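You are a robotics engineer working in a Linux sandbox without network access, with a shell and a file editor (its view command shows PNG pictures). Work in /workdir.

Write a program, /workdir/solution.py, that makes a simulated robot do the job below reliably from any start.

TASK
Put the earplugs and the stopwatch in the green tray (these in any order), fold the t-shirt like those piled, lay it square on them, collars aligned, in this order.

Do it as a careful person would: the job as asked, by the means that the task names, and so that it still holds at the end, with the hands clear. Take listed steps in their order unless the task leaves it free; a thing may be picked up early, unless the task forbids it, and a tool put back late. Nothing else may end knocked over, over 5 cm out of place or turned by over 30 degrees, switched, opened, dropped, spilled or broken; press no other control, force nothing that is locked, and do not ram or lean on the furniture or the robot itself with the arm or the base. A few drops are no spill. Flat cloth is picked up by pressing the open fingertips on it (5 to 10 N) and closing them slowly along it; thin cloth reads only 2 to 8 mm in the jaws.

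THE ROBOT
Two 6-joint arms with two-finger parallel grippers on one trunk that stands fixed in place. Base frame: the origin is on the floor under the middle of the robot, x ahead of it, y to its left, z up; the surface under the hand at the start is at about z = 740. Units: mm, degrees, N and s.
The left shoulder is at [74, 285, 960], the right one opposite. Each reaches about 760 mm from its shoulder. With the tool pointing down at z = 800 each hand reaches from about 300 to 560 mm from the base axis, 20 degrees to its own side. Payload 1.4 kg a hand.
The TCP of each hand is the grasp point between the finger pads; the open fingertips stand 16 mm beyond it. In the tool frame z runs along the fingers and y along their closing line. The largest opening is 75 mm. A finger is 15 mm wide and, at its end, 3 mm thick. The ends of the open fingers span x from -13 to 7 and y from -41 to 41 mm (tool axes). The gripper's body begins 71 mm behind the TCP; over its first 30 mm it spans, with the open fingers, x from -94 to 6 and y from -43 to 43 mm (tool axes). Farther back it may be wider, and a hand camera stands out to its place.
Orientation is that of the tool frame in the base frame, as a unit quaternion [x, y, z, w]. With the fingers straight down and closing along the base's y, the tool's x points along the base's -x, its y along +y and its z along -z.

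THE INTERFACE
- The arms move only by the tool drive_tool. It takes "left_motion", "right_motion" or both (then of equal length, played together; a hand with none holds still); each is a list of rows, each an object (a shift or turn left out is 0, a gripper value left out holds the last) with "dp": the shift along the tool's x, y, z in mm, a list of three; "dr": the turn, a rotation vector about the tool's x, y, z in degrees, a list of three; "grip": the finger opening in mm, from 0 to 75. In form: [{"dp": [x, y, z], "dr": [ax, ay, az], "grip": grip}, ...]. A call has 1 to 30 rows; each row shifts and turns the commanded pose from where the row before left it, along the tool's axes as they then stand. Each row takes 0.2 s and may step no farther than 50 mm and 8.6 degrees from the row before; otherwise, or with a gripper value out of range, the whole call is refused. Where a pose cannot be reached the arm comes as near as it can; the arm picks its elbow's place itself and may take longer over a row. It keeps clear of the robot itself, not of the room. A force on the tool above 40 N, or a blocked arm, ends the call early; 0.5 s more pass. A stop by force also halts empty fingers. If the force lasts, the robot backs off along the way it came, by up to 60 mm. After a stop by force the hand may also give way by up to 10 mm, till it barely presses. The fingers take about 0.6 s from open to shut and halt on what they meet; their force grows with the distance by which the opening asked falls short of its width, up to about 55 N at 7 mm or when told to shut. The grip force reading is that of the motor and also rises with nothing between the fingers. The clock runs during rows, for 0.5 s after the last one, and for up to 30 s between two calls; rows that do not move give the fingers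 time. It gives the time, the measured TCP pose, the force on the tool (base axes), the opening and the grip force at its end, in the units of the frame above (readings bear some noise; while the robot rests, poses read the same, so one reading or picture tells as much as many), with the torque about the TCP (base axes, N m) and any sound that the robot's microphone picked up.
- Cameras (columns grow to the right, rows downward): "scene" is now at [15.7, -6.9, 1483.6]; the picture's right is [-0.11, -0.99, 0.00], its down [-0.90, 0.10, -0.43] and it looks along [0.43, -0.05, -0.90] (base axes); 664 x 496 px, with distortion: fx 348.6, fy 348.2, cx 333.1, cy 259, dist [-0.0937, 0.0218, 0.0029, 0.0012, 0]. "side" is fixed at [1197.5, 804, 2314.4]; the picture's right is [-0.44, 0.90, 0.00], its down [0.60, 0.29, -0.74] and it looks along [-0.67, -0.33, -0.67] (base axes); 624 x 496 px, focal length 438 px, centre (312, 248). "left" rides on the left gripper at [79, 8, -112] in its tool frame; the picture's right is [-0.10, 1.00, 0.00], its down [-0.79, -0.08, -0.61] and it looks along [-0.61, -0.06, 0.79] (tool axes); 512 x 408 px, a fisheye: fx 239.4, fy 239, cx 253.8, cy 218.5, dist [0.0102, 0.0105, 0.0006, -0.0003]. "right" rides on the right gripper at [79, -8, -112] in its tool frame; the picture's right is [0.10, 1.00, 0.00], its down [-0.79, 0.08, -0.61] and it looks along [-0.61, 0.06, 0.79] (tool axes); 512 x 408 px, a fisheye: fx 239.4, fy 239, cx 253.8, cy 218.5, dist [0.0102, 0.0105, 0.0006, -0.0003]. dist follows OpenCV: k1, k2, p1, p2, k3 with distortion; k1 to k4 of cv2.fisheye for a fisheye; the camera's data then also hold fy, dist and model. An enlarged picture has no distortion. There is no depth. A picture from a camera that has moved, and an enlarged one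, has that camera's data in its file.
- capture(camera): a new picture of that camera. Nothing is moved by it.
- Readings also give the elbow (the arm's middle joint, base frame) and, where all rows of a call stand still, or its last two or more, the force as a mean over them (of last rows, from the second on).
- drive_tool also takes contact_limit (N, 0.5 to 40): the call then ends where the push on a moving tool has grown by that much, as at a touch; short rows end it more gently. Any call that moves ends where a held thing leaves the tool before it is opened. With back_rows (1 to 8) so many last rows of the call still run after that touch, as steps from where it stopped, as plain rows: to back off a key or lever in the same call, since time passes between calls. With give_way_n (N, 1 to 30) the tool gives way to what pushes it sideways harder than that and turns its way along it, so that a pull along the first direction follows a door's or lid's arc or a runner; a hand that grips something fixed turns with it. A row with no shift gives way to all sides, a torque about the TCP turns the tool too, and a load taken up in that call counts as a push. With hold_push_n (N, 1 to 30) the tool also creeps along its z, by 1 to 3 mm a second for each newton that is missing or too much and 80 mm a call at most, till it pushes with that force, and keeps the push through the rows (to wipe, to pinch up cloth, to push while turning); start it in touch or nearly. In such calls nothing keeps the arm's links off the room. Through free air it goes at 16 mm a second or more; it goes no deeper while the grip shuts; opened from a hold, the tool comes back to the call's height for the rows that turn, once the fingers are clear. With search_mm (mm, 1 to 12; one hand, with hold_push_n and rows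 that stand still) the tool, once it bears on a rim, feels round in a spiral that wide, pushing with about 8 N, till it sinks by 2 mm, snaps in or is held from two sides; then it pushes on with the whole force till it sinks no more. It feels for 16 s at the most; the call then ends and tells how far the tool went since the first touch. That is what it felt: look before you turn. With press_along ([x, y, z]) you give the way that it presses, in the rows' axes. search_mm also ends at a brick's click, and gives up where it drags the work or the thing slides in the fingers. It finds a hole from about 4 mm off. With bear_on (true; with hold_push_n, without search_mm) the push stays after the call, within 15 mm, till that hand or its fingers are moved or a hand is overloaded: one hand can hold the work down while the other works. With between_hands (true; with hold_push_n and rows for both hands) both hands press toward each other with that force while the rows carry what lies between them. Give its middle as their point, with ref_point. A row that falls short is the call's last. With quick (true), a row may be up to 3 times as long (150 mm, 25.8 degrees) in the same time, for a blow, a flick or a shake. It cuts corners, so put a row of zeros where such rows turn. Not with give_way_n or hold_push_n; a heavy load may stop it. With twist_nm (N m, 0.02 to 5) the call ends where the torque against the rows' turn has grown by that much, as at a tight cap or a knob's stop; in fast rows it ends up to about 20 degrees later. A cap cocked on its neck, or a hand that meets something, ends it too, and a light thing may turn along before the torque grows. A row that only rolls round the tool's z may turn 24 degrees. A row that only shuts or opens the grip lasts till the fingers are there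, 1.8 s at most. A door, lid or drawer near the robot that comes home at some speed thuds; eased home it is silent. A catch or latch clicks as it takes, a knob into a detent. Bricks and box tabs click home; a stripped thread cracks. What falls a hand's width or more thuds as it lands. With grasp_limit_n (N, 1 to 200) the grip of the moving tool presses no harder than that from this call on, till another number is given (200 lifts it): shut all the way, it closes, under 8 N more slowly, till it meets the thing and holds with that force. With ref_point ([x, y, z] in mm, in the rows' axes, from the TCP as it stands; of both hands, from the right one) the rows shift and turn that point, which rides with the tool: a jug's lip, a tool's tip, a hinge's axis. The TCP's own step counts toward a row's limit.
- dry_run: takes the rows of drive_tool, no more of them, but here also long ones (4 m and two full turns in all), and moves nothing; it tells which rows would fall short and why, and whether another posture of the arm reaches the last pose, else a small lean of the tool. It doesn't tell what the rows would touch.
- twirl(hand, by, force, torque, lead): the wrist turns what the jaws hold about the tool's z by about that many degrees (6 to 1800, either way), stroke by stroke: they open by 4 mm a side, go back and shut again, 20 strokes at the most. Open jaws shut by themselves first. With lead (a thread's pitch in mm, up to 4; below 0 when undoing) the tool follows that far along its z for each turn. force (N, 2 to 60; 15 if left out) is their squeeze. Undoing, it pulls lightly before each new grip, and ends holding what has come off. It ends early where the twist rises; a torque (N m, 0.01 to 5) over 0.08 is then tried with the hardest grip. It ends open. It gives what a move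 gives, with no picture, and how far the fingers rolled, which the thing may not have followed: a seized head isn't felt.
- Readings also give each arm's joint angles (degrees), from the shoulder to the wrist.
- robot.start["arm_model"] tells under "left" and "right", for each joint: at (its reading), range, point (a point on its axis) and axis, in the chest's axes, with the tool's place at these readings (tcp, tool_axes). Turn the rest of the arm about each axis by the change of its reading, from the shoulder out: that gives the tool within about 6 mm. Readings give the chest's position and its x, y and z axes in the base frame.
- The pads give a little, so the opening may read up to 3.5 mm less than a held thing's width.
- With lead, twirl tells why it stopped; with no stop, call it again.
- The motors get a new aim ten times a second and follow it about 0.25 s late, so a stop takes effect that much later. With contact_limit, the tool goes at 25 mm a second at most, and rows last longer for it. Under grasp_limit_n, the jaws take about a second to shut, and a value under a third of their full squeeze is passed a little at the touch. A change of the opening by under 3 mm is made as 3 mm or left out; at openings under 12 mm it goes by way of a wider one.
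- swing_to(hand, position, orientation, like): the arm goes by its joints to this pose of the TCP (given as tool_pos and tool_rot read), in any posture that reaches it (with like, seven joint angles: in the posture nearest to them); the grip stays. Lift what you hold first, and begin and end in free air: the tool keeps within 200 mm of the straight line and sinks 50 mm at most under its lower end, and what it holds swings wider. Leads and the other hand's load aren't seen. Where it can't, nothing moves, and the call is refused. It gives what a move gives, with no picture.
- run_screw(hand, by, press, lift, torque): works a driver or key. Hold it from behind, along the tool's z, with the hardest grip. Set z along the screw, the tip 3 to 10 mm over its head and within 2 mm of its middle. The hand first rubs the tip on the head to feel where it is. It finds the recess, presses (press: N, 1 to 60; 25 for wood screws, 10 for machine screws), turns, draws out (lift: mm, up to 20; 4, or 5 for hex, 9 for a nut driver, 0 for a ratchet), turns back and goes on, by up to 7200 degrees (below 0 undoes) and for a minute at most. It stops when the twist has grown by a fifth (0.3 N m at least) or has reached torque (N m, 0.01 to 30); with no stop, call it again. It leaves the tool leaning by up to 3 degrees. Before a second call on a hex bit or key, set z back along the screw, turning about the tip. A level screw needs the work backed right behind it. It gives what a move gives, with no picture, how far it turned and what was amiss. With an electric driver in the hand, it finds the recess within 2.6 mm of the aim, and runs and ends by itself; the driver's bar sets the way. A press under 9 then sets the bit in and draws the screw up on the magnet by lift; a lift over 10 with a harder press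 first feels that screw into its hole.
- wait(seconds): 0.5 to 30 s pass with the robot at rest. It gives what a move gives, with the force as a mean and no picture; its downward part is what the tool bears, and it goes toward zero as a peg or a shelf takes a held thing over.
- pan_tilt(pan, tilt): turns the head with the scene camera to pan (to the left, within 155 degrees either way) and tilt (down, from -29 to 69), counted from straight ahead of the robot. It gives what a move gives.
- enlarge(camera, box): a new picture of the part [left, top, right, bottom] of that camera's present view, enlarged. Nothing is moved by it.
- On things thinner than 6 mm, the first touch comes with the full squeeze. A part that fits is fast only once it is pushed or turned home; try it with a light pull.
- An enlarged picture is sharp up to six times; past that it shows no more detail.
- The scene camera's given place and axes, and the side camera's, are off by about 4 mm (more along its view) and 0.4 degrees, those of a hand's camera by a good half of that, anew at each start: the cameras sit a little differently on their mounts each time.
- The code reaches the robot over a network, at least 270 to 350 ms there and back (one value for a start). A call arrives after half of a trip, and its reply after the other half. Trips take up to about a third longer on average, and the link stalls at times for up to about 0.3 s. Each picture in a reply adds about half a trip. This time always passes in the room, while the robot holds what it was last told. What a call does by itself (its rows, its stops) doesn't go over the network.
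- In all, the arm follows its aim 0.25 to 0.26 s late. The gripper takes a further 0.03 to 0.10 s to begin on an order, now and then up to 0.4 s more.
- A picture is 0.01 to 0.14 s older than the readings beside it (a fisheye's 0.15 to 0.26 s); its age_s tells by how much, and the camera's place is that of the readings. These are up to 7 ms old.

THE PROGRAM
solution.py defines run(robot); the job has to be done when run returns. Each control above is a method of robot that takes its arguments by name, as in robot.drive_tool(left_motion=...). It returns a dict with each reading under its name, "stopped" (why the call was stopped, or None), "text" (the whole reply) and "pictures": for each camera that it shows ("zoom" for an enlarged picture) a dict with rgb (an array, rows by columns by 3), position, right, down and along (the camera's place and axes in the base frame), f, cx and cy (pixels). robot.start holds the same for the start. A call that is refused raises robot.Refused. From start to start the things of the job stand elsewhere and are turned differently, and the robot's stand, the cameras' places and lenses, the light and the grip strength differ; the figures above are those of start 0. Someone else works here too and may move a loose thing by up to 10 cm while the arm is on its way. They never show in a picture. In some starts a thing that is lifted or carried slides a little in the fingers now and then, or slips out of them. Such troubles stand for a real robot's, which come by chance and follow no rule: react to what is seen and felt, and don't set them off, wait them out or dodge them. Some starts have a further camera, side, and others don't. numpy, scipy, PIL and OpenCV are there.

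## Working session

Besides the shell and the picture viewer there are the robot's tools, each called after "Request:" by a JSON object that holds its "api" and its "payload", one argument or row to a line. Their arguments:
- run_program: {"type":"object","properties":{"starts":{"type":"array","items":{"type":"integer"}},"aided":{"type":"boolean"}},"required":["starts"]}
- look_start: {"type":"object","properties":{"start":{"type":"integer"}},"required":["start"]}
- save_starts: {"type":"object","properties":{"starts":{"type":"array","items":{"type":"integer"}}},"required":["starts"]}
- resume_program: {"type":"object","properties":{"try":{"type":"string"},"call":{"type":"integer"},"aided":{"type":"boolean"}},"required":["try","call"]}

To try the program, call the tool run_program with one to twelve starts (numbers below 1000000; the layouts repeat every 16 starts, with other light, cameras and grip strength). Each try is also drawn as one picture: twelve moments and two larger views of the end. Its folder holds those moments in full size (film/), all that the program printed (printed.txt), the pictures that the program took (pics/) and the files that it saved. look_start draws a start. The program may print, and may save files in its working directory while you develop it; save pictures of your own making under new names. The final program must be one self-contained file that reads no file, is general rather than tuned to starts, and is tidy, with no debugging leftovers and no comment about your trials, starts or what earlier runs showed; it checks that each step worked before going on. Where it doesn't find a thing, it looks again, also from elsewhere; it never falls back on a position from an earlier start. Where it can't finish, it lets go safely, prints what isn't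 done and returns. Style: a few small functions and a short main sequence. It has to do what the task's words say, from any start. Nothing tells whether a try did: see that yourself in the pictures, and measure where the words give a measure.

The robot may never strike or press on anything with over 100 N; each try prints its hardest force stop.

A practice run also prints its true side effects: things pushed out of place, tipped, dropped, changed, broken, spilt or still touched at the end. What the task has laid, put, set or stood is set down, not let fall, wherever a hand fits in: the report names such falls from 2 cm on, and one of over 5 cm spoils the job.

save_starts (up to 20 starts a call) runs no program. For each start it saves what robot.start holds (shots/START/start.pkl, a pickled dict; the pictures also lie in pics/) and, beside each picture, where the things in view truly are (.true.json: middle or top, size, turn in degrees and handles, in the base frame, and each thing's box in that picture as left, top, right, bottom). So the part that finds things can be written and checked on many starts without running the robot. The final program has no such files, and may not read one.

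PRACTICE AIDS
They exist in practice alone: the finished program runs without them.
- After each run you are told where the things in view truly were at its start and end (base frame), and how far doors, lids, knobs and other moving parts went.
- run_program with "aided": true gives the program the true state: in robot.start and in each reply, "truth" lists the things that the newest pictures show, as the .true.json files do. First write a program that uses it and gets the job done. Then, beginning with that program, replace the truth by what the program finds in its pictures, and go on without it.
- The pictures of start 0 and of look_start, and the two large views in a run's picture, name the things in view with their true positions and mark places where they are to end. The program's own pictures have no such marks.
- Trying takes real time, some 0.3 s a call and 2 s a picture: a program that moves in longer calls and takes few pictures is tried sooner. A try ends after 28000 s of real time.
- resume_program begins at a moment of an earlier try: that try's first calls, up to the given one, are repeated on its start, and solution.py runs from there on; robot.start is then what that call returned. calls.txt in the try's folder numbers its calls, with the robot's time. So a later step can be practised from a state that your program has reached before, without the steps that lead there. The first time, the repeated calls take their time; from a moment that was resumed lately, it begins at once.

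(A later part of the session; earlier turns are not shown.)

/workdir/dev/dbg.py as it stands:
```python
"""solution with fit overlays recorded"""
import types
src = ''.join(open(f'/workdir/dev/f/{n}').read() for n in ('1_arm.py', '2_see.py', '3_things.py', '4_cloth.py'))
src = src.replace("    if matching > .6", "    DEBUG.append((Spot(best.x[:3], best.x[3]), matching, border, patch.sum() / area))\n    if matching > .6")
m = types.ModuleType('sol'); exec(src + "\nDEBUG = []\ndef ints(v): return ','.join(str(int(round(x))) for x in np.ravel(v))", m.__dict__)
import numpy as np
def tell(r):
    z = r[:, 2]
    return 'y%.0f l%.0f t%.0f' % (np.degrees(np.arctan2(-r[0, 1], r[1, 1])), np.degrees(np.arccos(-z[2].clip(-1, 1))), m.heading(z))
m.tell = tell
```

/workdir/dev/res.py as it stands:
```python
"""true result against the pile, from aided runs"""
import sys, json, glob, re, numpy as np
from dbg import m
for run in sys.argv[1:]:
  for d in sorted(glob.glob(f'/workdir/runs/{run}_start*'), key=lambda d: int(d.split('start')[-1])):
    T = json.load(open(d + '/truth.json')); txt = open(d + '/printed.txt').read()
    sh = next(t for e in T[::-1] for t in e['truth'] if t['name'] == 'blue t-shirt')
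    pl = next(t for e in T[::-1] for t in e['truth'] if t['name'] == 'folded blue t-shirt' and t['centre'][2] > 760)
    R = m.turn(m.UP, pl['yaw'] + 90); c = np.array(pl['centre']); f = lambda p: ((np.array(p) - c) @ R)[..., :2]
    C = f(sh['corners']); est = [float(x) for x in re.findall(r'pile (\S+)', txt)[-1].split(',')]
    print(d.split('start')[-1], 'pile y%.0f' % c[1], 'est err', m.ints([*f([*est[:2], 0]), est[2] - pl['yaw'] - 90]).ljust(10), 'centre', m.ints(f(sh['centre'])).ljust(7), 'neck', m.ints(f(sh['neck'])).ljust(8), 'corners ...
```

Request:
{"api": "run_program", "payload": {
  "starts": [62,64,66,68,69,71,75,79,83,86,88,90],
  "aided": true
}}

```text
start 62: the program ran to its end; ended at 352 s after 165 calls; force stops 0; side effects: none; picture: runs/029_start62/film.png
truly, at the start (base frame, mm): earplugs middle [535.0, -560.0, 762.0], turned 6.0 degrees; odds tray top [505.0, 320.0, 744.0], turned 0.0 degrees; stopwatch middle [537.0, -395.0, 750.0], turned -138.0 degrees; blue t-shirt middle [444.0, -70.0, 742.0], its own corners (two of the hem, then the upper outer ends) [[191.0, -261.0, 742.0], [178.0, 103.0, 742.0], [561.0, 209.0, 743.0], [580.0, -340.0, 743.0]], the middle of its top edge [668.0, -62.0, 742.0], 100% lying open; folded blue t-shirt middle [300.0, -392.0, 771.0], turned -90.0 degrees; folded blue t-shirt middle [309.0, -401.0, 750.0], turned -93.0 degrees; green tray middle [505.0, 320.0, 757.0], turned 0.0 degrees
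truly, at the end (base frame, mm): earplugs middle [464.0, 323.0, 766.0], turned 140.0 degrees; odds tray top [505.0, 320.0, 744.0], turned 0.0 degrees; stopwatch middle [537.0, 322.0, 754.0], turned 92.0 degrees; blue t-shirt middle [305.0, -376.0, 795.0], its own corners (two of the hem, then the upper outer ends) [[401.0, -291.0, 784.0], [408.0, -455.0, 794.0], [342.0, -349.0, 796.0], [325.0, -379.0, 791.0]], the middle of its top edge [425.0, -375.0, 786.0], 27% lying open; folded blue t-shirt middle [301.0, -390.0, 771.0], turned -89.0 degrees; folded blue t-shirt middle [310.0, -398.0, 750.0], turned -92.0 degrees; green tray middle [505.0, 320.0, 757.0], turned 0.0 degrees
pile 299,-383,0,204 see 6,-28,0 see -3,0,1 | r earp 534,-550 0,24>0,24 gap 47.8 off -1,1,4 put 274,171,740 off -5,-3,2 F 12
see 6,-19,-1 see -4,1,0 | l earp 278,156 0,2>-4,2 gap 47.3 off 0,1,0 put 464,324,740 off -1,-2,-1 F 10
see 9,-20,0/-51 see -4,0,-1/-51 | r stop 536,-385 -40,16>0,16 gap 49.9 off 1,2,2 put 274,171,740 off -1,-1,2 F 11
see 9,-25,0/67 see -2,-1,0/66 | l stop 280,160 -76,8>-4,8 gap 50.4 off 0,1,0 put 540,324,741 off -3,1,-2 F 6
sleeve 3.9 sleeve 3.6 end r 1.8 strip 694,-58,210 [l1.8 r3.4] collar 1.8 3.4 end l 1.8 
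packet 405,-79,-178,243,229 _round 4.7 
packet 365,-13,-10,238,229 pile 299,-384,0,203  7.5 8.6 -1,7,4 2,1,-1 
packet 305,-378,0,240,203

start 64: the program ran to its end; ended at 372 s after 176 calls; force stops 0; side effects: none; picture: runs/029_start64/film.png
truly, at the start (base frame, mm): earplugs middle [576.0, -532.0, 762.0], turned -110.0 degrees; odds tray top [505.0, 320.0, 744.0], turned 0.0 degrees; stopwatch middle [500.0, -392.0, 750.0], turned 13.0 degrees; blue t-shirt middle [444.0, -70.0, 742.0], its own corners (two of the hem, then the upper outer ends) [[191.0, -261.0, 742.0], [178.0, 103.0, 742.0], [561.0, 209.0, 743.0], [580.0, -340.0, 743.0]], the middle of its top edge [668.0, -62.0, 742.0], 100% lying open; folded blue t-shirt middle [303.0, -453.0, 771.0], turned -89.0 degrees; folded blue t-shirt middle [312.0, -460.0, 750.0], turned -91.0 degrees; green tray middle [505.0, 320.0, 757.0], turned 0.0 degrees
truly, at the end (base frame, mm): earplugs middle [464.0, 324.0, 766.0], turned 15.0 degrees; odds tray top [505.0, 320.0, 744.0], turned 0.0 degrees; stopwatch middle [537.0, 325.0, 754.0], turned -89.0 degrees; blue t-shirt middle [309.0, -436.0, 794.0], its own corners (two of the hem, then the upper outer ends) [[391.0, -362.0, 788.0], [389.0, -507.0, 787.0], [362.0, -418.0, 800.0], [324.0, -429.0, 786.0]], the middle of its top edge [430.0, -435.0, 768.0], 29% lying open; folded blue t-shirt middle [303.0, -453.0, 771.0], turned -89.0 degrees; folded blue t-shirt middle [312.0, -460.0, 750.0], turned -91.0 degrees; green tray middle [505.0, 320.0, 757.0], turned 0.0 degrees; plug-on coil middle [162.0, -1010.0, 753.0], turned -90.0 degrees
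pile 301,-442,2,203 see 8,-16,-4/-79 see -3,0,0/-78 | r stop 497,-382 -64,14>0,14 gap 49.7 off 0,0,1 put 275,167,740 off -1,-4,4 F 12
see 5,-25,0/64 see -3,1,0/63 | l stop 276,155 -80,6>-4,6 gap 49.7 off -1,0,1 put 544,323,745 off -4,0,-4 F 9
see 6,-18,0 see -1,-1,0 | r earp 573,-520 0,28>0,28 gap 47.5 off -2,-2,0 put 275,167,740 off 1,0,4 F 9
see 7,-18,-1 see -5,2,0 | l earp 278,159 0,0>-4,0 gap 47.9 off -3,0,-1 put 467,324,742 off 0,-1,-2 F 8
sleeve 2.5 sleeve 4.3 strip 673,-53,208 [l1.4 r3.2] [l1.4] collar 2.2 3.2 
packet 401,-58,-179,251,229 _round 4.7 
packet 361,-21,-16,237,228 pile 301,-442,2,203  8.6 8.6 -2,7,2 3,0,-6 
packet 307,-440,0,235,198

start 66: the program ran to its end; ended at 360 s after 167 calls; force stops 0; side effects: none; picture: runs/029_start66/film.png
truly, at the start (base frame, mm): earplugs middle [679.0, -493.0, 762.0], turned -138.0 degrees; odds tray top [505.0, 320.0, 744.0], turned 0.0 degrees; stopwatch middle [545.0, -482.0, 750.0], turned -63.0 degrees; blue t-shirt middle [444.0, -70.0, 742.0], its own corners (two of the hem, then the upper outer ends) [[191.0, -261.0, 742.0], [178.0, 103.0, 742.0], [561.0, 209.0, 743.0], [580.0, -340.0, 743.0]], the middle of its top edge [668.0, -62.0, 742.0], 100% lying open; folded blue t-shirt middle [316.0, -426.0, 771.0], turned -98.0 degrees; folded blue t-shirt middle [325.0, -442.0, 750.0], turned -101.0 degrees; green tray middle [505.0, 320.0, 757.0], turned 0.0 degrees
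truly, at the end (base frame, mm): earplugs middle [466.0, 321.0, 766.0], turned -24.0 degrees; odds tray top [505.0, 320.0, 744.0], turned 0.0 degrees; stopwatch middle [540.0, 325.0, 754.0], turned 88.0 degrees; blue t-shirt middle [314.0, -414.0, 795.0], its own corners (two of the hem, then the upper outer ends) [[416.0, -350.0, 785.0], [399.0, -514.0, 788.0], [368.0, -386.0, 794.0], [336.0, -426.0, 786.0]], the middle of its top edge [430.0, -437.0, 787.0], 26% lying open; folded blue t-shirt middle [317.0, -426.0, 771.0], turned -98.0 degrees; folded blue t-shirt middle [325.0, -441.0, 750.0], turned -101.0 degrees; green tray middle [505.0, 320.0, 757.0], turned 0.0 degrees
pile 316,-423,-8,202 see 6,-9,-2/26 see -3,0,1/26 | r stop 544,-477 48,20>0,20 gap 49.5 off -1,0,1 put 273,159,740 off -1,-2,1 F 7
see 2,6,-4/66 see 3,0,1/67 | l stop 273,148 -80,6>-4,6 gap 49.8 off -4,0,-1 put 539,322,744 off 0,-1,-3 F 6
see 9,-12,2 see -2,-1,1 | r earp 678,-487 0,50>0,50 gap 48.0 off 1,-1,0 put 272,160,740 off 3,4,3 F 8
see 2,9,1 see 1,0,1 | l earp 275,155 0,4>-4,4 gap 48.3 off -3,0,1 put 463,321,743 off -2,-2,1 F 8
sleeve 3.9 sleeve 3.0 strip 672,-63,189 collar 3.0 3.9 
packet 401,-103,-177,235,210 _round 4.8 
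packet 330,-66,-21,233,208 pile 316,-423,-8,202  7.5 8.4 0,-8,-4 4,-1,2 
packet 321,-424,-8,231,204

start 68: the program ran to its end; ended at 347 s after 164 calls; force stops 0; side effects: none; picture: runs/029_start68/film.png
truly, at the start (base frame, mm): earplugs middle [573.0, -492.0, 762.0], turned 88.0 degrees; odds tray top [505.0, 370.0, 744.0], turned 0.0 degrees; stopwatch middle [549.0, -407.0, 750.0], turned 6.0 degrees; blue t-shirt middle [444.0, -20.0, 742.0], its own corners (two of the hem, then the upper outer ends) [[191.0, -211.0, 742.0], [178.0, 153.0, 742.0], [561.0, 259.0, 743.0], [580.0, -290.0, 743.0]], the middle of its top edge [668.0, -12.0, 742.0], 100% lying open; folded blue t-shirt middle [306.0, -377.0, 771.0], turned -85.0 degrees; folded blue t-shirt middle [320.0, -381.0, 750.0], turned -87.0 degrees; green tray middle [505.0, 370.0, 757.0], turned 0.0 degrees
truly, at the end (base frame, mm): earplugs middle [457.0, 364.0, 766.0], turned -161.0 degrees; odds tray top [505.0, 370.0, 744.0], turned 0.0 degrees; stopwatch middle [533.0, 370.0, 754.0], turned -90.0 degrees; blue t-shirt middle [295.0, -372.0, 795.0], its own corners (two of the hem, then the upper outer ends) [[396.0, -290.0, 787.0], [390.0, -465.0, 793.0], [334.0, -335.0, 789.0], [270.0, -353.0, 793.0]], the middle of its top edge [419.0, -363.0, 783.0], 28% lying open; folded blue t-shirt middle [306.0, -377.0, 771.0], turned -85.0 degrees; folded blue t-shirt middle [320.0, -380.0, 750.0], turned -87.0 degrees; green tray middle [505.0, 370.0, 757.0], turned 0.0 degrees; plug-on coil middle [162.0, -960.0, 753.0], turned -90.0 degrees; plug-on coil middle [162.0, -1015.0, 753.0], turned -82.0 degrees
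pile 304,-376,5,201 see -2,2,-1 see 2,-1,-1 | r earp 569,-489 0,22>0,22 gap 48.8 off 1,0,2 put 273,201,740 off -1,2,3 F 8
see -1,5,0 see 0,2,0 | l earp 265,210 0,-2>-8,-2 gap 48.0 off -3,-1,-1 put 458,366,740 off 0,2,2 F 11
see 0,-5,-9/-83 see 3,-1,2/-83 | r stop 543,-404 -72,22>0,22 gap 49.9 off 1,-1,2 put 273,201,740 off -1,-6,-2 F 6
see -4,2,-2/67 see 2,4,1/68 | l stop 257,196 -84,10>-8,10 gap 49.5 off -5,0,-2 put 537,372,746 off -3,-1,-3 F 9
sleeve 3.5 sleeve 2.3 strip 673,-13,195 [l3.5 r2.0] collar 3.5 2.0 
packet 418,-51,175,239,219 _round 6.6 
packet 322,-61,-34,229,222 pile 304,-376,5,201  7.8 9.0 0,0,-3 1,2,-1 
packet 304,-378,2,230,200

start 69: the program ran to its end; ended at 369 s after 177 calls; force stops 0; side effects: none; picture: runs/029_start69/film.png
truly, at the start (base frame, mm): earplugs middle [577.0, -360.0, 762.0], turned -34.0 degrees; odds tray top [555.0, 370.0, 744.0], turned 0.0 degrees; stopwatch middle [571.0, -466.0, 750.0], turned -107.0 degrees; blue t-shirt middle [494.0, -20.0, 742.0], its own corners (two of the hem, then the upper outer ends) [[241.0, -211.0, 742.0], [228.0, 153.0, 742.0], [611.0, 259.0, 743.0], [630.0, -290.0, 743.0]], the middle of its top edge [718.0, -12.0, 742.0], 100% lying open; folded blue t-shirt middle [360.0, -378.0, 771.0], turned -95.0 degrees; folded blue t-shirt middle [369.0, -391.0, 750.0], turned -98.0 degrees
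truly, at the end (base frame, mm): earplugs middle [520.0, 370.0, 766.0], turned 60.0 degrees; odds tray top [555.0, 370.0, 744.0], turned 0.0 degrees; stopwatch middle [581.0, 372.0, 754.0], turned -90.0 degrees; blue t-shirt middle [354.0, -369.0, 795.0], its own corners (two of the hem, then the upper outer ends) [[439.0, -299.0, 787.0], [435.0, -467.0, 799.0], [396.0, -320.0, 809.0], [364.0, -342.0, 796.0]], the middle of its top edge [481.0, -404.0, 782.0], 28% lying open; folded blue t-shirt middle [360.0, -377.0, 771.0], turned -95.0 degrees; folded blue t-shirt middle [369.0, -390.0, 750.0], turned -97.0 degrees; plug-on coil middle [212.0, -960.0, 753.0], turned -90.0 degrees; green tray middle [555.0, 370.0, 757.0], turned 0.0 degrees; plug-on coil middle [212.0, -1015.0, 753.0], turned -82.0 degrees
pile 358,-379,-5,204 see 9,-3,-2 see -1,0,0 | r earp 575,-360 0,26>0,26 gap 48.1 off -1,1,1 put 298,210,740 off 0,-1,4 F 10
see -5,13,0 see 3,-1,0 | l earp 290,197 0,2>-8,2 gap 48.3 off -3,0,1 put 515,368,741 off -1,0,4 F 12
see 8,-5,-3/-14 see -1,2,0/-14 | r stop 569,-466 4,26>0,26 gap 49.9 off -4,-2,2 put 298,210,740 off -1,2,4 F 7
see 0,19,-9/63 see 5,-4,0/63 | l stop 290,200 84,18>-8,18 gap 50.3 off -3,-1,2 put 592,369,736 off -1,-3,0 F 7
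near 3.2 4.6 sleeve 3.6 sleeve 3.1 strip 685,-2,194 STOP close_on<pinch stopped in row 9 (left hand): the arm was blocked; the commanded pose is now the measured   | collar 2.9 2.6 
packet 424,-32,-172,256,221 _round 4.3 
packet 320,-24,-17,238,220 pile 358,-379,-5,204  9.2 8.7 -4,-10,0 -3,0,1 
packet 361,-381,-8,232,203

start 71: the program ran to its end; ended at 367 s after 170 calls; force stops 0; side effects: none; picture: runs/029_start71/film.png
truly, at the start (base frame, mm): earplugs middle [561.0, -399.0, 762.0], turned 136.0 degrees; odds tray top [505.0, 370.0, 744.0], turned 0.0 degrees; stopwatch middle [697.0, -322.0, 750.0], turned 90.0 degrees; blue t-shirt middle [444.0, -20.0, 742.0], its own corners (two of the hem, then the upper outer ends) [[191.0, -211.0, 742.0], [178.0, 153.0, 742.0], [561.0, 259.0, 743.0], [580.0, -290.0, 743.0]], the middle of its top edge [668.0, -12.0, 742.0], 100% lying open; folded blue t-shirt middle [303.0, -379.0, 771.0], turned -80.0 degrees; folded blue t-shirt middle [316.0, -377.0, 750.0], turned -82.0 degrees; green tray middle [505.0, 370.0, 757.0], turned 0.0 degrees
truly, at the end (base frame, mm): earplugs middle [469.0, 371.0, 766.0], turned -115.0 degrees; odds tray top [505.0, 370.0, 744.0], turned 0.0 degrees; stopwatch middle [539.0, 375.0, 754.0], turned -90.0 degrees; blue t-shirt middle [298.0, -367.0, 795.0], its own corners (two of the hem, then the upper outer ends) [[388.0, -275.0, 789.0], [408.0, -425.0, 787.0], [334.0, -344.0, 797.0], [300.0, -352.0, 788.0]], the middle of its top edge [415.0, -361.0, 787.0], 27% lying open; folded blue t-shirt middle [303.0, -378.0, 771.0], turned -80.0 degrees; folded blue t-shirt middle [317.0, -377.0, 750.0], turned -82.0 degrees; green tray middle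 [505.0, 370.0, 757.0], turned 0.0 degrees; plug-on coil middle [162.0, -960.0, 753.0], turned -90.0 degrees
pile 312,-380,10,207 see 1,-7,0 see -3,-2,1 | r earp 571,-400 0,24>0,24 gap 47.9 off 2,1,4 put 272,210,740 off -2,-2,0 F 12
see -7,1,1 see 0,0,0 | l earp 285,187 0,6>-8,6 gap 48.6 off -2,0,0 put 467,371,742 off -2,1,2 F 10
see -2,-5,7/1 see 2,-1,-2/2 | r stop 707,-322 4,48>0,48 gap 49.3 off 2,2,5 put 272,210,740 off 2,7,6 F 6
see -8,-1,-1/65 see 1,0,0/68 | l stop 290,195 -88,10>-8,10 gap 49.3 off -2,0,0 put 543,372,741 off -1,1,1 F 7
sleeve 3.8 sleeve 4.2 strip 695,-6,210 [l3.1 r1.0] collar 3.1 3.8 
packet 431,-54,-174,241,227 _round 4.5 
packet 333,-12,-14,232,226 pile 312,-380,10,207  8.8 9.1 -3,-3,1 6,-3,0 
packet 312,-378,8,231,208

start 75: the program ran to its end; ended at 572 s after 296 calls; force stops 0; side effects: none; picture: runs/029_start75/film.png
truly, at the start (base frame, mm): earplugs middle [555.0, -331.0, 762.0], turned -1.0 degrees; odds tray top [555.0, 470.0, 744.0], turned 0.0 degrees; stopwatch middle [561.0, -462.0, 750.0], turned 17.0 degrees; blue t-shirt middle [494.0, 80.0, 742.0], its own corners (two of the hem, then the upper outer ends) [[241.0, -111.0, 742.0], [228.0, 253.0, 742.0], [611.0, 359.0, 743.0], [630.0, -190.0, 743.0]], the middle of its top edge [718.0, 88.0, 742.0], 100% lying open; folded blue t-shirt middle [347.0, -315.0, 771.0], turned -96.0 degrees; folded blue t-shirt middle [356.0, -328.0, 750.0], turned -98.0 degrees
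truly, at the end (base frame, mm): earplugs middle [518.0, 473.0, 766.0], turned 8.0 degrees; odds tray top [555.0, 470.0, 744.0], turned 0.0 degrees; stopwatch middle [587.0, 464.0, 754.0], turned 86.0 degrees; blue t-shirt middle [344.0, -318.0, 797.0], its own corners (two of the hem, then the upper outer ends) [[443.0, -242.0, 785.0], [415.0, -421.0, 790.0], [385.0, -277.0, 805.0], [357.0, -305.0, 786.0]], the middle of its top edge [463.0, -336.0, 782.0], 27% lying open; plug-on coil middle [212.0, -860.0, 753.0], turned -90.0 degrees; plug-on coil middle [212.0, -915.0, 753.0], turned -82.0 degrees; green tray middle [555.0, 470.0, 757.0], turned 0.0 degrees; folded blue t-shirt middle [347.0, -315.0, 771.0], turned -96.0 degrees; folded blue t-shirt middle [356.0, -328.0, 750.0], turned -98.0 degrees; plug-on coil middle [212.0, -973.0, 753.0], turned -96.0 degrees; plug-on coil middle [212.0, -1028.0, 753.0], turned -86.0 degrees
pile 348,-310,-5,201 see 2,3,-4 see 2,-2,1 | r earp 555,-327 60,48>0,50 gap 48.8 off -2,-2,-1 put 300,312,740 off 1,1,-2 F 5
see -2,-5,2 see -1,1,1 | l earp 286,317 0,6>-20,8 gap 48.4 off -3,0,1 put 517,472,743 off -1,-1,3 F 8
see -1,-16,-11/-74 see 11,-19,-5/13 see -5,31,12/-73 see -5,-8,-7/-75 see 11,-28,-6/19 see -5,38,14/-75 see -5,-10,-7/-74 | r stop 560,-456 None gap 74.9 see 0,-16,-12/-75 see 1,-1,3/-75 | r stop 560,-456 -56,48>0,48 gap 49.1 off -2,1,0 STOP bring<move stopped in row 6 (right hand): the held thing left the tool; the commanded pose is now the  | LOST 0.0
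see 0,-16,-12/-75 see 10,-19,-5/24 see -3,33,13/-76 see -7,-10,-7/-75 see 12,-28,-7/19 see -5,37,14/-77 see -7,-9,-7/-75 | r stop 556,-455 None gap 74.9 see 0,-16,-12/-76 see 10,-21,-5/24 see -4,36,13/-78 see -7,-10,-7/-75 see 16,-43,-11/14 see -11,51,18/-73 see -3,-10,-7/-74 | r stop 556,-455 None gap 74.9 see 0,-16,-12/-73 see 12,-22,-5/20 see -8,35,13/-77 see -6,-9,-7/-73 see 12,-33,-9/14 see -6,41,16/-74 see -4,-9,-7/-72 | r stop 556,-455 None gap 74.9 see -1,-15,-11/-75 see 4,-4,1/-73 | r stop 554,-456 -52,48>0,48 gap 49.9 off -3,-1,-1 put 300,312,740 off 1,1,-1 F 5
see 1,-3,-2/68 see 1,0,1/66 | l stop 285,318 64,26>-20,26 gap 49.5 off 1,-3,1 put 591,470,744 off -4,-4,-2 F 8
near 3.5 2.7 sleeve 4.3 sleeve 4.3 strip 687,92,196 collar 2.7 3.9 
packet 408,76,-178,238,217 _round 4.3 
packet 337,99,-5,236,223 pile 348,-310,-5,201  9.0 9.0 1,4,-1 -1,9,-4 
packet 347,-319,-3,228,206

start 79: the program ran to its end; ended at 340 s after 166 calls; force stops 0; side effects: none; picture: runs/029_start79/film.png
truly, at the start (base frame, mm): earplugs middle [689.0, -348.0, 762.0], turned 107.0 degrees; odds tray top [505.0, 470.0, 744.0], turned 0.0 degrees; stopwatch middle [464.0, -489.0, 750.0], turned 71.0 degrees; blue t-shirt middle [444.0, 80.0, 742.0], its own corners (two of the hem, then the upper outer ends) [[191.0, -111.0, 742.0], [178.0, 253.0, 742.0], [561.0, 359.0, 743.0], [580.0, -190.0, 743.0]], the middle of its top edge [668.0, 88.0, 742.0], 100% lying open; folded blue t-shirt middle [335.0, -284.0, 771.0], turned -107.0 degrees; folded blue t-shirt middle [341.0, -295.0, 750.0], turned -110.0 degrees; plug-on coil middle [162.0, -860.0, 753.0], turned -90.0 degrees; green tray middle [505.0, 470.0, 757.0], turned 0.0 degrees; plug-on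 coil middle [162.0, -915.0, 753.0], turned -82.0 degrees
truly, at the end (base frame, mm): earplugs middle [464.0, 467.0, 766.0], turned -178.0 degrees; odds tray top [505.0, 470.0, 744.0], turned 0.0 degrees; stopwatch middle [533.0, 466.0, 754.0], turned 93.0 degrees; blue t-shirt middle [333.0, -279.0, 795.0], its own corners (two of the hem, then the upper outer ends) [[449.0, -261.0, 788.0], [402.0, -390.0, 789.0], [384.0, -259.0, 795.0], [365.0, -278.0, 787.0]], the middle of its top edge [447.0, -314.0, 787.0], 28% lying open; plug-on coil middle [162.0, -860.0, 753.0], turned -90.0 degrees; green tray middle [505.0, 470.0, 757.0], turned 0.0 degrees; plug-on coil middle [162.0, -915.0, 753.0], turned -82.0 degrees; folded blue t-shirt middle [335.0, -284.0, 771.0], turned -107.0 degrees; folded blue t-shirt middle [341.0, -295.0, 750.0], turned -110.0 degrees; plug-on coil middle [162.0, -973.0, 753.0], turned -96.0 degrees
pile 337,-287,-17,203 see 5,0,-1/-20 see 1,1,-1/-20 | r stop 466,-493 4,46>0,46 gap 49.3 off -2,-1,1 put 273,309,740 off 1,4,6 F 9
see 0,7,-5/71 see 1,-1,1/71 | l stop 278,300 68,14>-20,14 gap 49.9 off -5,0,1 put 542,466,742 off -3,0,-2 F 10
see 5,3,-1 see -1,0,0 | r earp 691,-351 0,46>0,46 gap 47.9 off 1,-3,1 put 273,309,740 off 2,6,7 F 6
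see -2,1,1 see 0,-1,0 | l earp 282,302 0,2>-24,2 gap 47.7 off -2,-1,-2 put 465,465,742 off -2,-3,3 F 9
sleeve 3.8 sleeve 3.4 strip 681,92,204 collar 4.0 3.1 
packet 411,85,-176,242,225 _round 7.0 
packet 325,106,-3,232,226 pile 337,-287,-17,203  9.0 9.5 -3,2,1 -5,0,0 
packet 337,-285,-17,231,212

start 83: the program ran to its end; ended at 383 s after 177 calls; force stops 0; side effects: none; picture: runs/029_start83/film.png
truly, at the start (base frame, mm): earplugs middle [624.0, -451.0, 762.0], turned -145.0 degrees; odds tray top [505.0, 470.0, 744.0], turned 0.0 degrees; stopwatch middle [536.0, -267.0, 750.0], turned 127.0 degrees; blue t-shirt middle [444.0, 80.0, 742.0], its own corners (two of the hem, then the upper outer ends) [[191.0, -111.0, 742.0], [178.0, 253.0, 742.0], [561.0, 359.0, 743.0], [580.0, -190.0, 743.0]], the middle of its top edge [668.0, 88.0, 742.0], 100% lying open; folded blue t-shirt middle [308.0, -247.0, 771.0], turned -92.0 degrees; folded blue t-shirt middle [317.0, -258.0, 750.0], turned -95.0 degrees
truly, at the end (base frame, mm): earplugs middle [463.0, 469.0, 766.0], turned -54.0 degrees; odds tray top [505.0, 470.0, 744.0], turned 0.0 degrees; stopwatch middle [541.0, 476.0, 754.0], turned 84.0 degrees; blue t-shirt middle [306.0, -247.0, 796.0], its own corners (two of the hem, then the upper outer ends) [[418.0, -174.0, 786.0], [405.0, -312.0, 789.0], [338.0, -221.0, 800.0], [304.0, -240.0, 791.0]], the middle of its top edge [422.0, -251.0, 789.0], 26% lying open; green tray middle [505.0, 470.0, 757.0], turned 0.0 degrees; plug-on coil middle [162.0, -860.0, 753.0], turned -90.0 degrees; plug-on coil middle [162.0, -915.0, 753.0], turned -82.0 degrees; folded blue t-shirt middle [309.0, -246.0, 771.0], turned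 -92.0 degrees; plug-on coil middle [162.0, -973.0, 753.0], turned -96.0 degrees; folded blue t-shirt middle [317.0, -256.0, 750.0], turned -94.0 degrees
pile 314,-254,-2,203 see 2,10,-4/39 see -1,4,1/39 | r stop 542,-274 36,32>0,40 gap 49.5 off 1,0,2 put 274,305,740 off 1,8,10 F 5
see 2,-2,-2/73 see -4,3,-1/73 | l stop 280,292 76,14>-20,14 gap 50.4 off -4,0,2 put 544,480,746 off -1,2,-3 F 8
see -2,3,0 see 2,1,0 | r earp 631,-461 0,46>0,46 gap 47.9 off 2,0,2 put 274,305,740 off 1,3,4 F 5
see -3,-1,0 see -3,3,0 | l earp 278,292 0,-2>-20,-2 gap 48.6 off 1,1,1 put 465,479,740 off 0,0,2 F 11
sleeve 4.1 sleeve 4.1 near 3.7 3.7 strip 673,87,203 collar 3.0 3.0 end l 1.9 
packet 395,86,-179,238,222 _round 4.6 
packet 353,113,-6,231,218 pile 314,-254,-2,203  8.5 7.5 5,0,2 3,-5,-3 
packet 316,-259,-2,235,209

start 86: the program ran to its end; ended at 391 s after 179 calls; force stops 0; side effects: none; picture: runs/029_start86/film.png
truly, at the start (base frame, mm): earplugs middle [702.0, -249.0, 762.0], turned -159.0 degrees; odds tray top [505.0, 470.0, 744.0], turned 0.0 degrees; stopwatch middle [543.0, -313.0, 750.0], turned -127.0 degrees; blue t-shirt middle [444.0, 80.0, 742.0], its own corners (two of the hem, then the upper outer ends) [[191.0, -111.0, 742.0], [178.0, 253.0, 742.0], [561.0, 359.0, 743.0], [580.0, -190.0, 743.0]], the middle of its top edge [668.0, 88.0, 742.0], 100% lying open; folded blue t-shirt middle [312.0, -266.0, 771.0], turned -88.0 degrees; folded blue t-shirt middle [322.0, -273.0, 750.0], turned -90.0 degrees
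truly, at the end (base frame, mm): earplugs middle [468.0, 468.0, 766.0], turned -96.0 degrees; odds tray top [505.0, 466.0, 744.0], turned 0.0 degrees; stopwatch middle [538.0, 467.0, 754.0], turned -92.0 degrees; blue t-shirt middle [308.0, -267.0, 795.0], its own corners (two of the hem, then the upper outer ends) [[396.0, -185.0, 788.0], [411.0, -332.0, 789.0], [341.0, -229.0, 800.0], [360.0, -273.0, 786.0]], the middle of its top edge [426.0, -256.0, 783.0], 27% lying open; plug-on coil middle [162.0, -860.0, 753.0], turned -90.0 degrees; green tray middle [505.0, 466.0, 757.0], turned 0.0 degrees; plug-on coil middle [162.0, -915.0, 753.0], turned -82.0 degrees; plug-on coil middle [162.0, -973.0, 753.0], turned -96.0 degrees; folded blue t-shirt middle [313.0, -266.0, 771.0], turned -88.0 degrees; folded blue t-shirt middle [322.0, -273.0, 750.0], turned -90.0 degrees
pile 315,-262,3,200 see -1,-11,-8/-35 see 4,1,0/-35 | r stop 544,-306 -32,32>0,40 gap 50.4 off 0,0,2 put 273,310,740 off 3,3,0 F 5
see 2,3,-6/69 see 0,2,1/69 | l stop 268,311 64,14>-20,14 gap 49.5 off -2,1,-1 put 543,471,741 off -1,-2,-2 F 8
see 1,-10,-4 see 2,1,-1 | r earp 702,-243 0,48>0,48 gap 48.6 off 0,-1,0 put 273,310,740 off 3,6,7 F 6
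see -3,-1,-1 see 0,0,1 | l earp 270,320 0,-2>-24,-2 gap 47.4 off -1,1,-1 put 466,468,742 off 1,0,2 F 9
sleeve 3.9 sleeve 3.3 near 3.6 4.2 strip 669,112,189 collar 3.6 3.9 
packet 383,85,177,236,211 _round 3.6 
packet 350,118,-1,229,213 pile 315,-262,3,200  7.8 8.7 2,0,3 1,2,-4 
packet 316,-268,5,228,201

start 88: the program ran to its end; ended at 383 s after 184 calls; force stops 0; side effects: none; picture: runs/029_start88/film.png
truly, at the start (base frame, mm): earplugs middle [699.0, -217.0, 762.0], turned 91.0 degrees; odds tray top [505.0, 470.0, 744.0], turned 0.0 degrees; stopwatch middle [505.0, -251.0, 750.0], turned -76.0 degrees; blue t-shirt middle [444.0, 80.0, 742.0], its own corners (two of the hem, then the upper outer ends) [[191.0, -111.0, 742.0], [178.0, 253.0, 742.0], [561.0, 359.0, 743.0], [580.0, -190.0, 743.0]], the middle of its top edge [668.0, 88.0, 742.0], 100% lying open; folded blue t-shirt middle [291.0, -253.0, 771.0], turned -85.0 degrees; folded blue t-shirt middle [305.0, -256.0, 750.0], turned -87.0 degrees; plug-on coil middle [162.0, -860.0, 753.0], turned -90.0 degrees
truly, at the end (base frame, mm): earplugs middle [470.0, 469.0, 766.0], turned 157.0 degrees; odds tray top [505.0, 470.0, 744.0], turned 0.0 degrees; stopwatch middle [536.0, 470.0, 754.0], turned -93.0 degrees; blue t-shirt middle [286.0, -248.0, 794.0], its own corners (two of the hem, then the upper outer ends) [[402.0, -196.0, 787.0], [402.0, -313.0, 788.0], [298.0, -207.0, 801.0], [283.0, -232.0, 789.0]], the middle of its top edge [398.0, -236.0, 789.0], 27% lying open; plug-on coil middle [162.0, -860.0, 753.0], turned -90.0 degrees; green tray middle [505.0, 470.0, 757.0], turned 0.0 degrees; plug-on coil middle [162.0, -915.0, 753.0], turned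 -82.0 degrees; folded blue t-shirt middle [291.0, -252.0, 771.0], turned -84.0 degrees; folded blue t-shirt middle [305.0, -255.0, 750.0], turned -87.0 degrees; plug-on coil middle [162.0, -973.0, 753.0], turned -96.0 degrees
pile 302,-255,6,202 see -7,9,1/10 see -7,-77,-3/10 see 10,-1,4/12 see -5,-4,0/11 | r stop 515,-254 16,32>0,40 gap 49.7 off 0,0,2 put 273,305,740 off 0,3,8 F 9
see -8,8,-4/78 see 0,0,1/77 | l stop 295,293 76,16>-20,16 gap 49.5 off -3,0,-1 put 543,469,740 off -4,0,0 F 8
see -8,10,3 see -1,1,0 | r earp 712,-220 0,48>0,48 gap 47.8 off -1,-1,-4 put 274,305,740 off 3,5,6 F 5
see -12,2,1 see 0,0,0 | l earp 293,293 0,4>-20,4 gap 47.8 off -5,0,-2 put 468,469,741 off -1,-1,3 F 10
sleeve 3.9 sleeve 3.0 near 3.9 2.3 strip 668,116,202 collar 3.7 2.5 
packet 408,70,-172,236,218 _round 4.1 
packet 339,84,-9,231,218 pile 302,-255,6,202  7.8 9.2 4,-1,2 -1,-5,0 
packet 306,-254,7,226,203

start 90: the program ran to its end; ended at 379 s after 212 calls; force stops 0; side effects: none; picture: runs/029_start90/film.png
truly, at the start (base frame, mm): earplugs middle [759.0, -222.0, 762.0], turned 80.0 degrees; odds tray top [505.0, 470.0, 744.0], turned 0.0 degrees; stopwatch middle [518.0, -434.0, 750.0], turned -42.0 degrees; blue t-shirt middle [444.0, 80.0, 742.0], its own corners (two of the hem, then the upper outer ends) [[191.0, -111.0, 742.0], [178.0, 253.0, 742.0], [561.0, 359.0, 743.0], [580.0, -190.0, 743.0]], the middle of its top edge [668.0, 88.0, 742.0], 100% lying open; folded blue t-shirt middle [302.0, -283.0, 771.0], turned -91.0 degrees; folded blue t-shirt middle [311.0, -292.0, 750.0], turned -93.0 degrees; plug-on coil middle [162.0, -860.0, 753.0], turned -90.0 degrees
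truly, at the end (base frame, mm): earplugs middle [756.0, -240.0, 762.0], turned 83.0 degrees; odds tray top [505.0, 470.0, 744.0], turned 0.0 degrees; stopwatch middle [538.0, 473.0, 754.0], turned -90.0 degrees; blue t-shirt middle [444.0, 80.0, 742.0], its own corners (two of the hem, then the upper outer ends) [[191.0, -111.0, 742.0], [178.0, 253.0, 742.0], [561.0, 359.0, 742.0], [581.0, -190.0, 742.0]], the middle of its top edge [668.0, 88.0, 742.0], 100% lying open; plug-on coil middle [162.0, -860.0, 753.0], turned -90.0 degrees; green tray middle [505.0, 470.0, 757.0], turned 0.0 degrees; plug-on coil middle [162.0, -915.0, 753.0], turned -82.0 degrees; folded blue t-shirt middle [302.0, -283.0, 771.0], turned -91.0 degrees; folded blue t-shirt middle [311.0, -292.0, 750.0], turned -93.0 degrees; plug-on coil middle [162.0, -973.0, 753.0], turned -96.0 degrees; plug-on coil middle [162.0, -1028.0, 753.0], turned -86.0 degrees
pile 302,-283,0,199 see 5,7,-1/48 see 0,-4,0/46 | r stop 516,-433 64,46>0,46 gap 49.6 off -3,1,-1 put 274,302,740 off 1,0,0 F 6
see 0,11,-3/72 see -2,3,1/73 | l stop 274,288 72,12>-20,12 gap 49.8 off -4,-1,0 STOP bring<move stopped in row 9 (left hand): the held thing left the tool; the commanded pose is now the   | LOST 0.0
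see 3,13,-2/66 see -2,2,1/66 | l stop 355,306 60,12>-20,12 gap 49.8 off -2,1,0 put 542,477,747 off 0,-1,-3 F 5
see 11,1,-3 see -1,-1,1 | r earp 755,-223 None gap 75.0 see 11,1,-3 see -2,0,1 | r earp 755,-223 None gap 75.0 see 11,2,-3 see -1,2,1 | r earp 755,-223 None gap 75.0 see 11,1,-3 see -2,1,1 | r earp 755,-223 None gap 75.0 see 11,1,-3 see -2,1,1 | r earp 755,-223 None gap 0.0 see 11,1,-3 see -2,-1,1 | r earp 755,-227 None gap 0.0 see 11,1,-3 see -2,1,1 | r earp 752,-241 None gap 75.0 see 11,1,-3 see -1,1,1 | r earp 752,-241 None gap 75.0 Stopped: cannot get the earplugs into the tray. Not done: put the earplugs and the stopwatch in the tray; fold the t-shirt; lay it square on the pile.
```

```bash
cd /workdir/dev; cat lg.py; python res.py 029; python lg.py 029 90 150 260 | head -80
```

```text
import sys, json, importlib.util, numpy as np
sp = importlib.util.spec_from_file_location('sol', '/workdir/solution.py'); m = importlib.util.module_from_spec(sp); sp.loader.exec_module(m)
run, s, t0, t1 = sys.argv[1], sys.argv[2], float(sys.argv[3]), float(sys.argv[4])
for e in json.load(open(f'/workdir/runs/{run}_start{s}/log.json')):
    if t0 <= e['t'] <= t1:
        a, ra, _ = m.forward(e['h'], np.array(e['aim'])); p, r, _ = m.forward(e['h'], np.array(e['q']))
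        print('%5.1f' % e['t'], e['tag'][:22].ljust(22), e['h'][0], 'aim', m.ints(a), 'at', m.ints(p), m.tell(r[0]), 'q', m.ints(e['q']), 'F', m.ints(e['F']), 'gap', e['gap'], e['grip'])
62 pile y-390 est err -2,6,-1    centre 4,14    neck 124,13   corners 115,115   -98,119   -100,-92  105,-90   hem 102,97 106,-67 top 40.0
64 pile y-453 est err -2,11,1    centre 6,17    neck 127,16   corners 123,114   -93,127   -111,-86  115,-94   hem 90,89 85,-55 top 39.0
66 pile y-426 est err -1,3,0     centre -5,11   neck 113,5    corners -111,109  -111,-95  100,-93   97,122    hem 87,89 93,-76 top 48.0
68 pile y-377 est err -2,1,0     centre -11,6   neck 114,4    corners 107,103   -104,109  -128,-93  105,-95   hem 97,79 76,-95 top 40.0
69 pile y-377 est err -2,-2,0    centre -7,7    neck 123,-16  corners -110,110  -118,-88  111,-101  109,108   hem 72,85 83,-83 top 42.0
71 pile y-378 est err 9,-4,0     centre -3,12   neck 113,-3   corners 98,118    -103,121  -110,-91  96,-99    hem 102,87 95,-65 top 41.0
75 pile y-315 est err 0,5,1      centre -3,-3   neck 118,-9   corners -98,94    -112,-107 108,-96   96,110    hem 88,83 79,-98 top 47.0
79 pile y-284 est err 3,-2,0     centre -3,4    neck 116,4    corners -104,104  -115,-99  108,-102  98,117    hem 102,55 95,-82 top 38.0
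83 pile y-246 est err 5,-8,0     centre -3,-1   neck 113,-1   corners 96,110    -111,96   -105,-105 107,-88   hem 106,76 98,-63 top 49.0
86 pile y-266 est err 2,4,1      centre -5,-1   neck 113,6    corners 88,117    -118,81   -102,-108 114,-91   hem 86,78 96,-69 top 41.0
88 pile y-252 est err 11,-4,0    centre -5,5    neck 108,5    corners 105,106   -105,102  -108,-101 107,-96   hem 116,44 104,-72 top 43.0
90 pile y-283 est err 0,0,1      centre 136,365 neck 359,377  corners 248,646   -133,534  -114,170  277,98    hem -114,170 -133,534 top -35.0
150.2 withdraw<move          r aim 770,-228,864 at 771,-235,829 y5 l57 t6 q 5,73,25,25,1,1 F 2,0,-1 gap 75.0 0.1
155.3 travel<park            r aim 220,-620,930 at 224,-631,916 y-61 l1 t138 q -63,32,60,88,0,-2 F 2,-4,0 gap 75.0 0.0
165.1 travel<take            r aim 763,-222,830 at 760,-227,828 y7 l57 t7 q 6,69,34,21,1,0 F -8,0,1 gap 75.0 0.0
167.7 settle<take            r aim 778,-216,797 at 777,-224,792 y6 l58 t6 q 6,78,23,21,0,0 F -8,-2,1 gap 75.0 0.0
170.0 settle<take            r aim 773,-214,789 at 779,-223,791 y6 l59 t6 q 6,78,25,18,0,0 F 4,0,0 gap 75.0 0.1
172.0 settle<take            r aim 767,-212,766 at 775,-224,770 y6 l56 t6 q 6,82,19,22,0,0 F -9,-1,2 gap 75.0 0.1
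173.4 settle<take            r aim 764,-210,773 at 763,-223,750 y6 l54 t6 q 6,81,24,21,0,0 F 4,0,-2 gap 75.0 0.1
175.2 settle<take            r aim 772,-203,801 at 767,-219,759 y7 l55 t7 q 6,81,23,20,1,0 F 7,0,-1 gap 75.0 0.1
177.5 set_grip<withdraw      r aim 767,-219,763 at 775,-223,769 y7 l56 t7 q 6,82,19,22,1,0 F -5,0,1 gap 75.0 0.0
179.6 withdraw<move          r aim 771,-220,859 at 778,-224,834 y6 l59 t6 q 6,74,24,23,0,0 F 5,0,-1 gap 75.0 0.0
184.8 travel<park            r aim 220,-620,930 at 225,-630,918 y-61 l1 t173 q -63,32,60,89,-1,-2 F 2,-4,1 gap 75.0 0.0
194.5 travel<take            r aim 763,-222,830 at 762,-232,827 y6 l57 t6 q 5,69,32,22,0,-1 F -8,-1,1 gap 75.0 0.0
197.2 settle<take            r aim 781,-210,801 at 780,-225,796 y6 l59 t6 q 6,79,22,21,0,0 F -9,-1,2 gap 75.0 0.1
199.8 settle<take            r aim 772,-204,792 at 776,-215,782 y7 l59 t7 q 7,78,26,16,0,0 F 5,0,0 gap 75.0 0.0
201.7 settle<take            r aim 768,-206,767 at 775,-218,770 y6 l57 t6 q 7,82,20,22,0,0 F -9,0,1 gap 75.0 0.1
203.3 settle<take            r aim 766,-222,775 at 766,-231,751 y6 l54 t6 q 5,82,23,21,0,0 F 7,1,-2 gap 75.0 0.0
205.1 settle<take            r aim 772,-212,802 at 769,-226,764 y6 l56 t6 q 6,80,25,20,0,0 F 9,0,-3 gap 75.0 0.1
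207.4 set_grip<withdraw      r aim 769,-226,768 at 775,-233,772 y5 l57 t6 q 5,81,21,21,0,0 F -9,-1,2 gap 75.0 0.0
209.7 withdraw<move          r aim 771,-233,859 at 777,-238,833 y5 l58 t5 q 5,74,24,24,0,0 F 3,0,-2 gap 75.0 0.0
214.7 travel<park            r aim 220,-620,930 at 224,-629,915 y-61 l1 t-178 q -63,32,61,87,-1,-2 F 2,-4,0 gap 75.0 0.0
224.7 travel<take            r aim 763,-222,830 at 763,-230,828 y6 l57 t6 q 6,70,31,22,0,-1 F -8,0,2 gap 75.0 0.0
227.2 settle<take            r aim 782,-212,802 at 782,-223,798 y6 l59 t6 q 6,79,22,20,0,0 F -9,-1,1 gap 75.0 0.0
229.7 settle<take            r aim 771,-209,792 at 773,-223,775 y6 l58 t6 q 6,78,27,16,0,0 F 6,0,-1 gap 75.0 0.0
231.5 settle<take            r aim 767,-207,766 at 775,-219,771 y7 l57 t6 q 6,82,21,21,0,0 F -8,-2,2 gap 75.0 0.1
232.8 settle<take            r aim 763,-206,773 at 766,-219,757 y6 l55 t6 q 7,81,23,21,0,0 F 5,0,-1 gap 75.0 0.1
234.4 settle<take            r aim 768,-206,793 at 765,-220,756 y6 l55 t6 q 7,80,26,19,0,0 F 8,2,-3 gap 75.0 0.0
236.6 set_grip<withdraw      r aim 765,-220,760 at 772,-225,765 y6 l56 t6 q 6,81,23,20,0,0 F -9,-1,2 gap 75.0 0.1
238.9 withdraw<move          r aim 770,-225,863 at 771,-231,828 y5 l57 t5 q 6,73,26,24,0,0 F 4,1,-1 gap 75.0 0.1
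244.2 travel<park            r aim 220,-620,930 at 223,-633,916 y-61 l1 t173 q -63,33,60,88,-1,-2 F 2,-5,2 gap 75.0 0.2
254.4 travel<take            r aim 763,-222,830 at 764,-230,825 y6 l56 t6 q 6,71,30,23,0,-1 F -9,0,2 gap 75.0 0.1
257.2 settle<take            r aim 784,-212,805 at 785,-223,800 y6 l60 t6 q 6,79,21,20,0,0 F -9,-1,0 gap 75.0 0.1
260.0 settle<take            r aim 770,-210,794 at 770,-222,766 y7 l57 t7 q 6,79,27,16,0,0 F 7,0,-1 gap 75.0 0.1
```

```bash
cd /workdir/dev; cat mont.py; ls ../runs/029_start75/pics | head -70; cat ../runs/029_start90/calls.txt | sed -n 55,100p
```

```text
import sys, cv2, numpy as np, glob
def mont(ims, cols, w, labels=None, out='/workdir/view/a.png'):
    h = int(w * .8); T = []
    for i, im in enumerate(ims):
        k = min(w / im.shape[1], h / im.shape[0]); im = cv2.resize(im, None, fx=k, fy=k, interpolation=cv2.INTER_AREA if k < 1 else cv2.INTER_CUBIC)
        t = np.zeros((h, w, 3), np.uint8); t[:im.shape[0], :im.shape[1]] = im[:h, :w]
        if labels: cv2.putText(t, labels[i], (3, 14), 0, .5, (0, 0, 255), 1)
        T.append(t)
    while len(T) % cols: T.append(T[0] * 0)
    cv2.imwrite(out, np.vstack([np.hstack(T[i:i + cols]) for i in range(0, len(T), cols)]))
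if __name__ == '__main__':
    run, cols, w = sys.argv[1], int(sys.argv[2]), int(sys.argv[3]); ims, L = [], []
    for a in sys.argv[4:]:
        s, ns = a.split(':')
        for n in ns.split(','):
            f = glob.glob(f'/workdir/runs/{run}_start{s}/pics/{int(n):03d}_*.png')[0]; ims.append(cv2.imread(f)); L.append(f'{s}:{n}')
    mont(ims, cols, w, L)
000_left.json
000_left.png
000_right.json
000_right.png
000_scene.json
000_scene.png
000_side.json
000_side.png
004_scene.json
004_scene.png
005_zoom.json
005_zoom.png
006_zoom.json
006_zoom.png
007_zoom.json
007_zoom.png
008_zoom.json
008_zoom.png
009_zoom.json
009_zoom.png
010_zoom.json
010_zoom.png
011_zoom.json
011_zoom.png
013_zoom.json
013_zoom.png
014_zoom.json
014_zoom.png
015_zoom.json
015_zoom.png
016_zoom.json
016_zoom.png
019_right.json
019_right.png
021_right.json
021_right.png
040_zoom.json
040_zoom.png
041_zoom.json
041_zoom.png
042_zoom.json
042_zoom.png
043_zoom.json
043_zoom.png
044_zoom.json
044_zoom.png
047_left.json
047_left.png
050_left.json
050_left.png
056_left.json
056_left.png
065_zoom.json
065_zoom.png
066_zoom.json
066_zoom.png
068_zoom.json
068_zoom.png
069_zoom.json
069_zoom.png
070_zoom.json
070_zoom.png
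071_zoom.json
071_zoom.png
072_zoom.json
072_zoom.png
073_zoom.json
073_zoom.png
075_zoom.json
075_zoom.png
55 95.1 s capture
56 98.0 s drive_tool
57 98.4 s capture
58 100.7 s drive_tool
59 102.2 s drive_tool
60 105.6 s drive_tool
61 109.8 s drive_tool
62 110.1 s capture
63 112.0 s drive_tool
64 113.9 s drive_tool
65 116.5 s drive_tool
66 118.9 s drive_tool
67 121.0 s drive_tool
68 123.7 s drive_tool
69 124.0 s enlarge
70 124.7 s enlarge
71 125.5 s enlarge
72 126.3 s enlarge
73 127.0 s enlarge
74 127.8 s enlarge
75 128.5 s enlarge
76 129.4 s enlarge
77 130.2 s enlarge
78 135.6 s drive_tool
79 136.0 s capture
80 138.5 s drive_tool
81 138.9 s capture
82 141.1 s drive_tool
83 143.0 s drive_tool
84 144.4 s drive_tool
85 145.7 s drive_tool
86 147.9 s drive_tool
87 150.2 s drive_tool
88 155.3 s drive_tool
89 155.6 s enlarge
90 156.4 s enlarge
91 157.2 s enlarge
92 157.8 s enlarge
93 158.7 s enlarge
94 159.6 s enlarge
95 165.1 s drive_tool
96 165.4 s capture
97 167.7 s drive_tool
98 168.0 s capture
99 170.0 s drive_tool
100 172.0 s drive_tool
```

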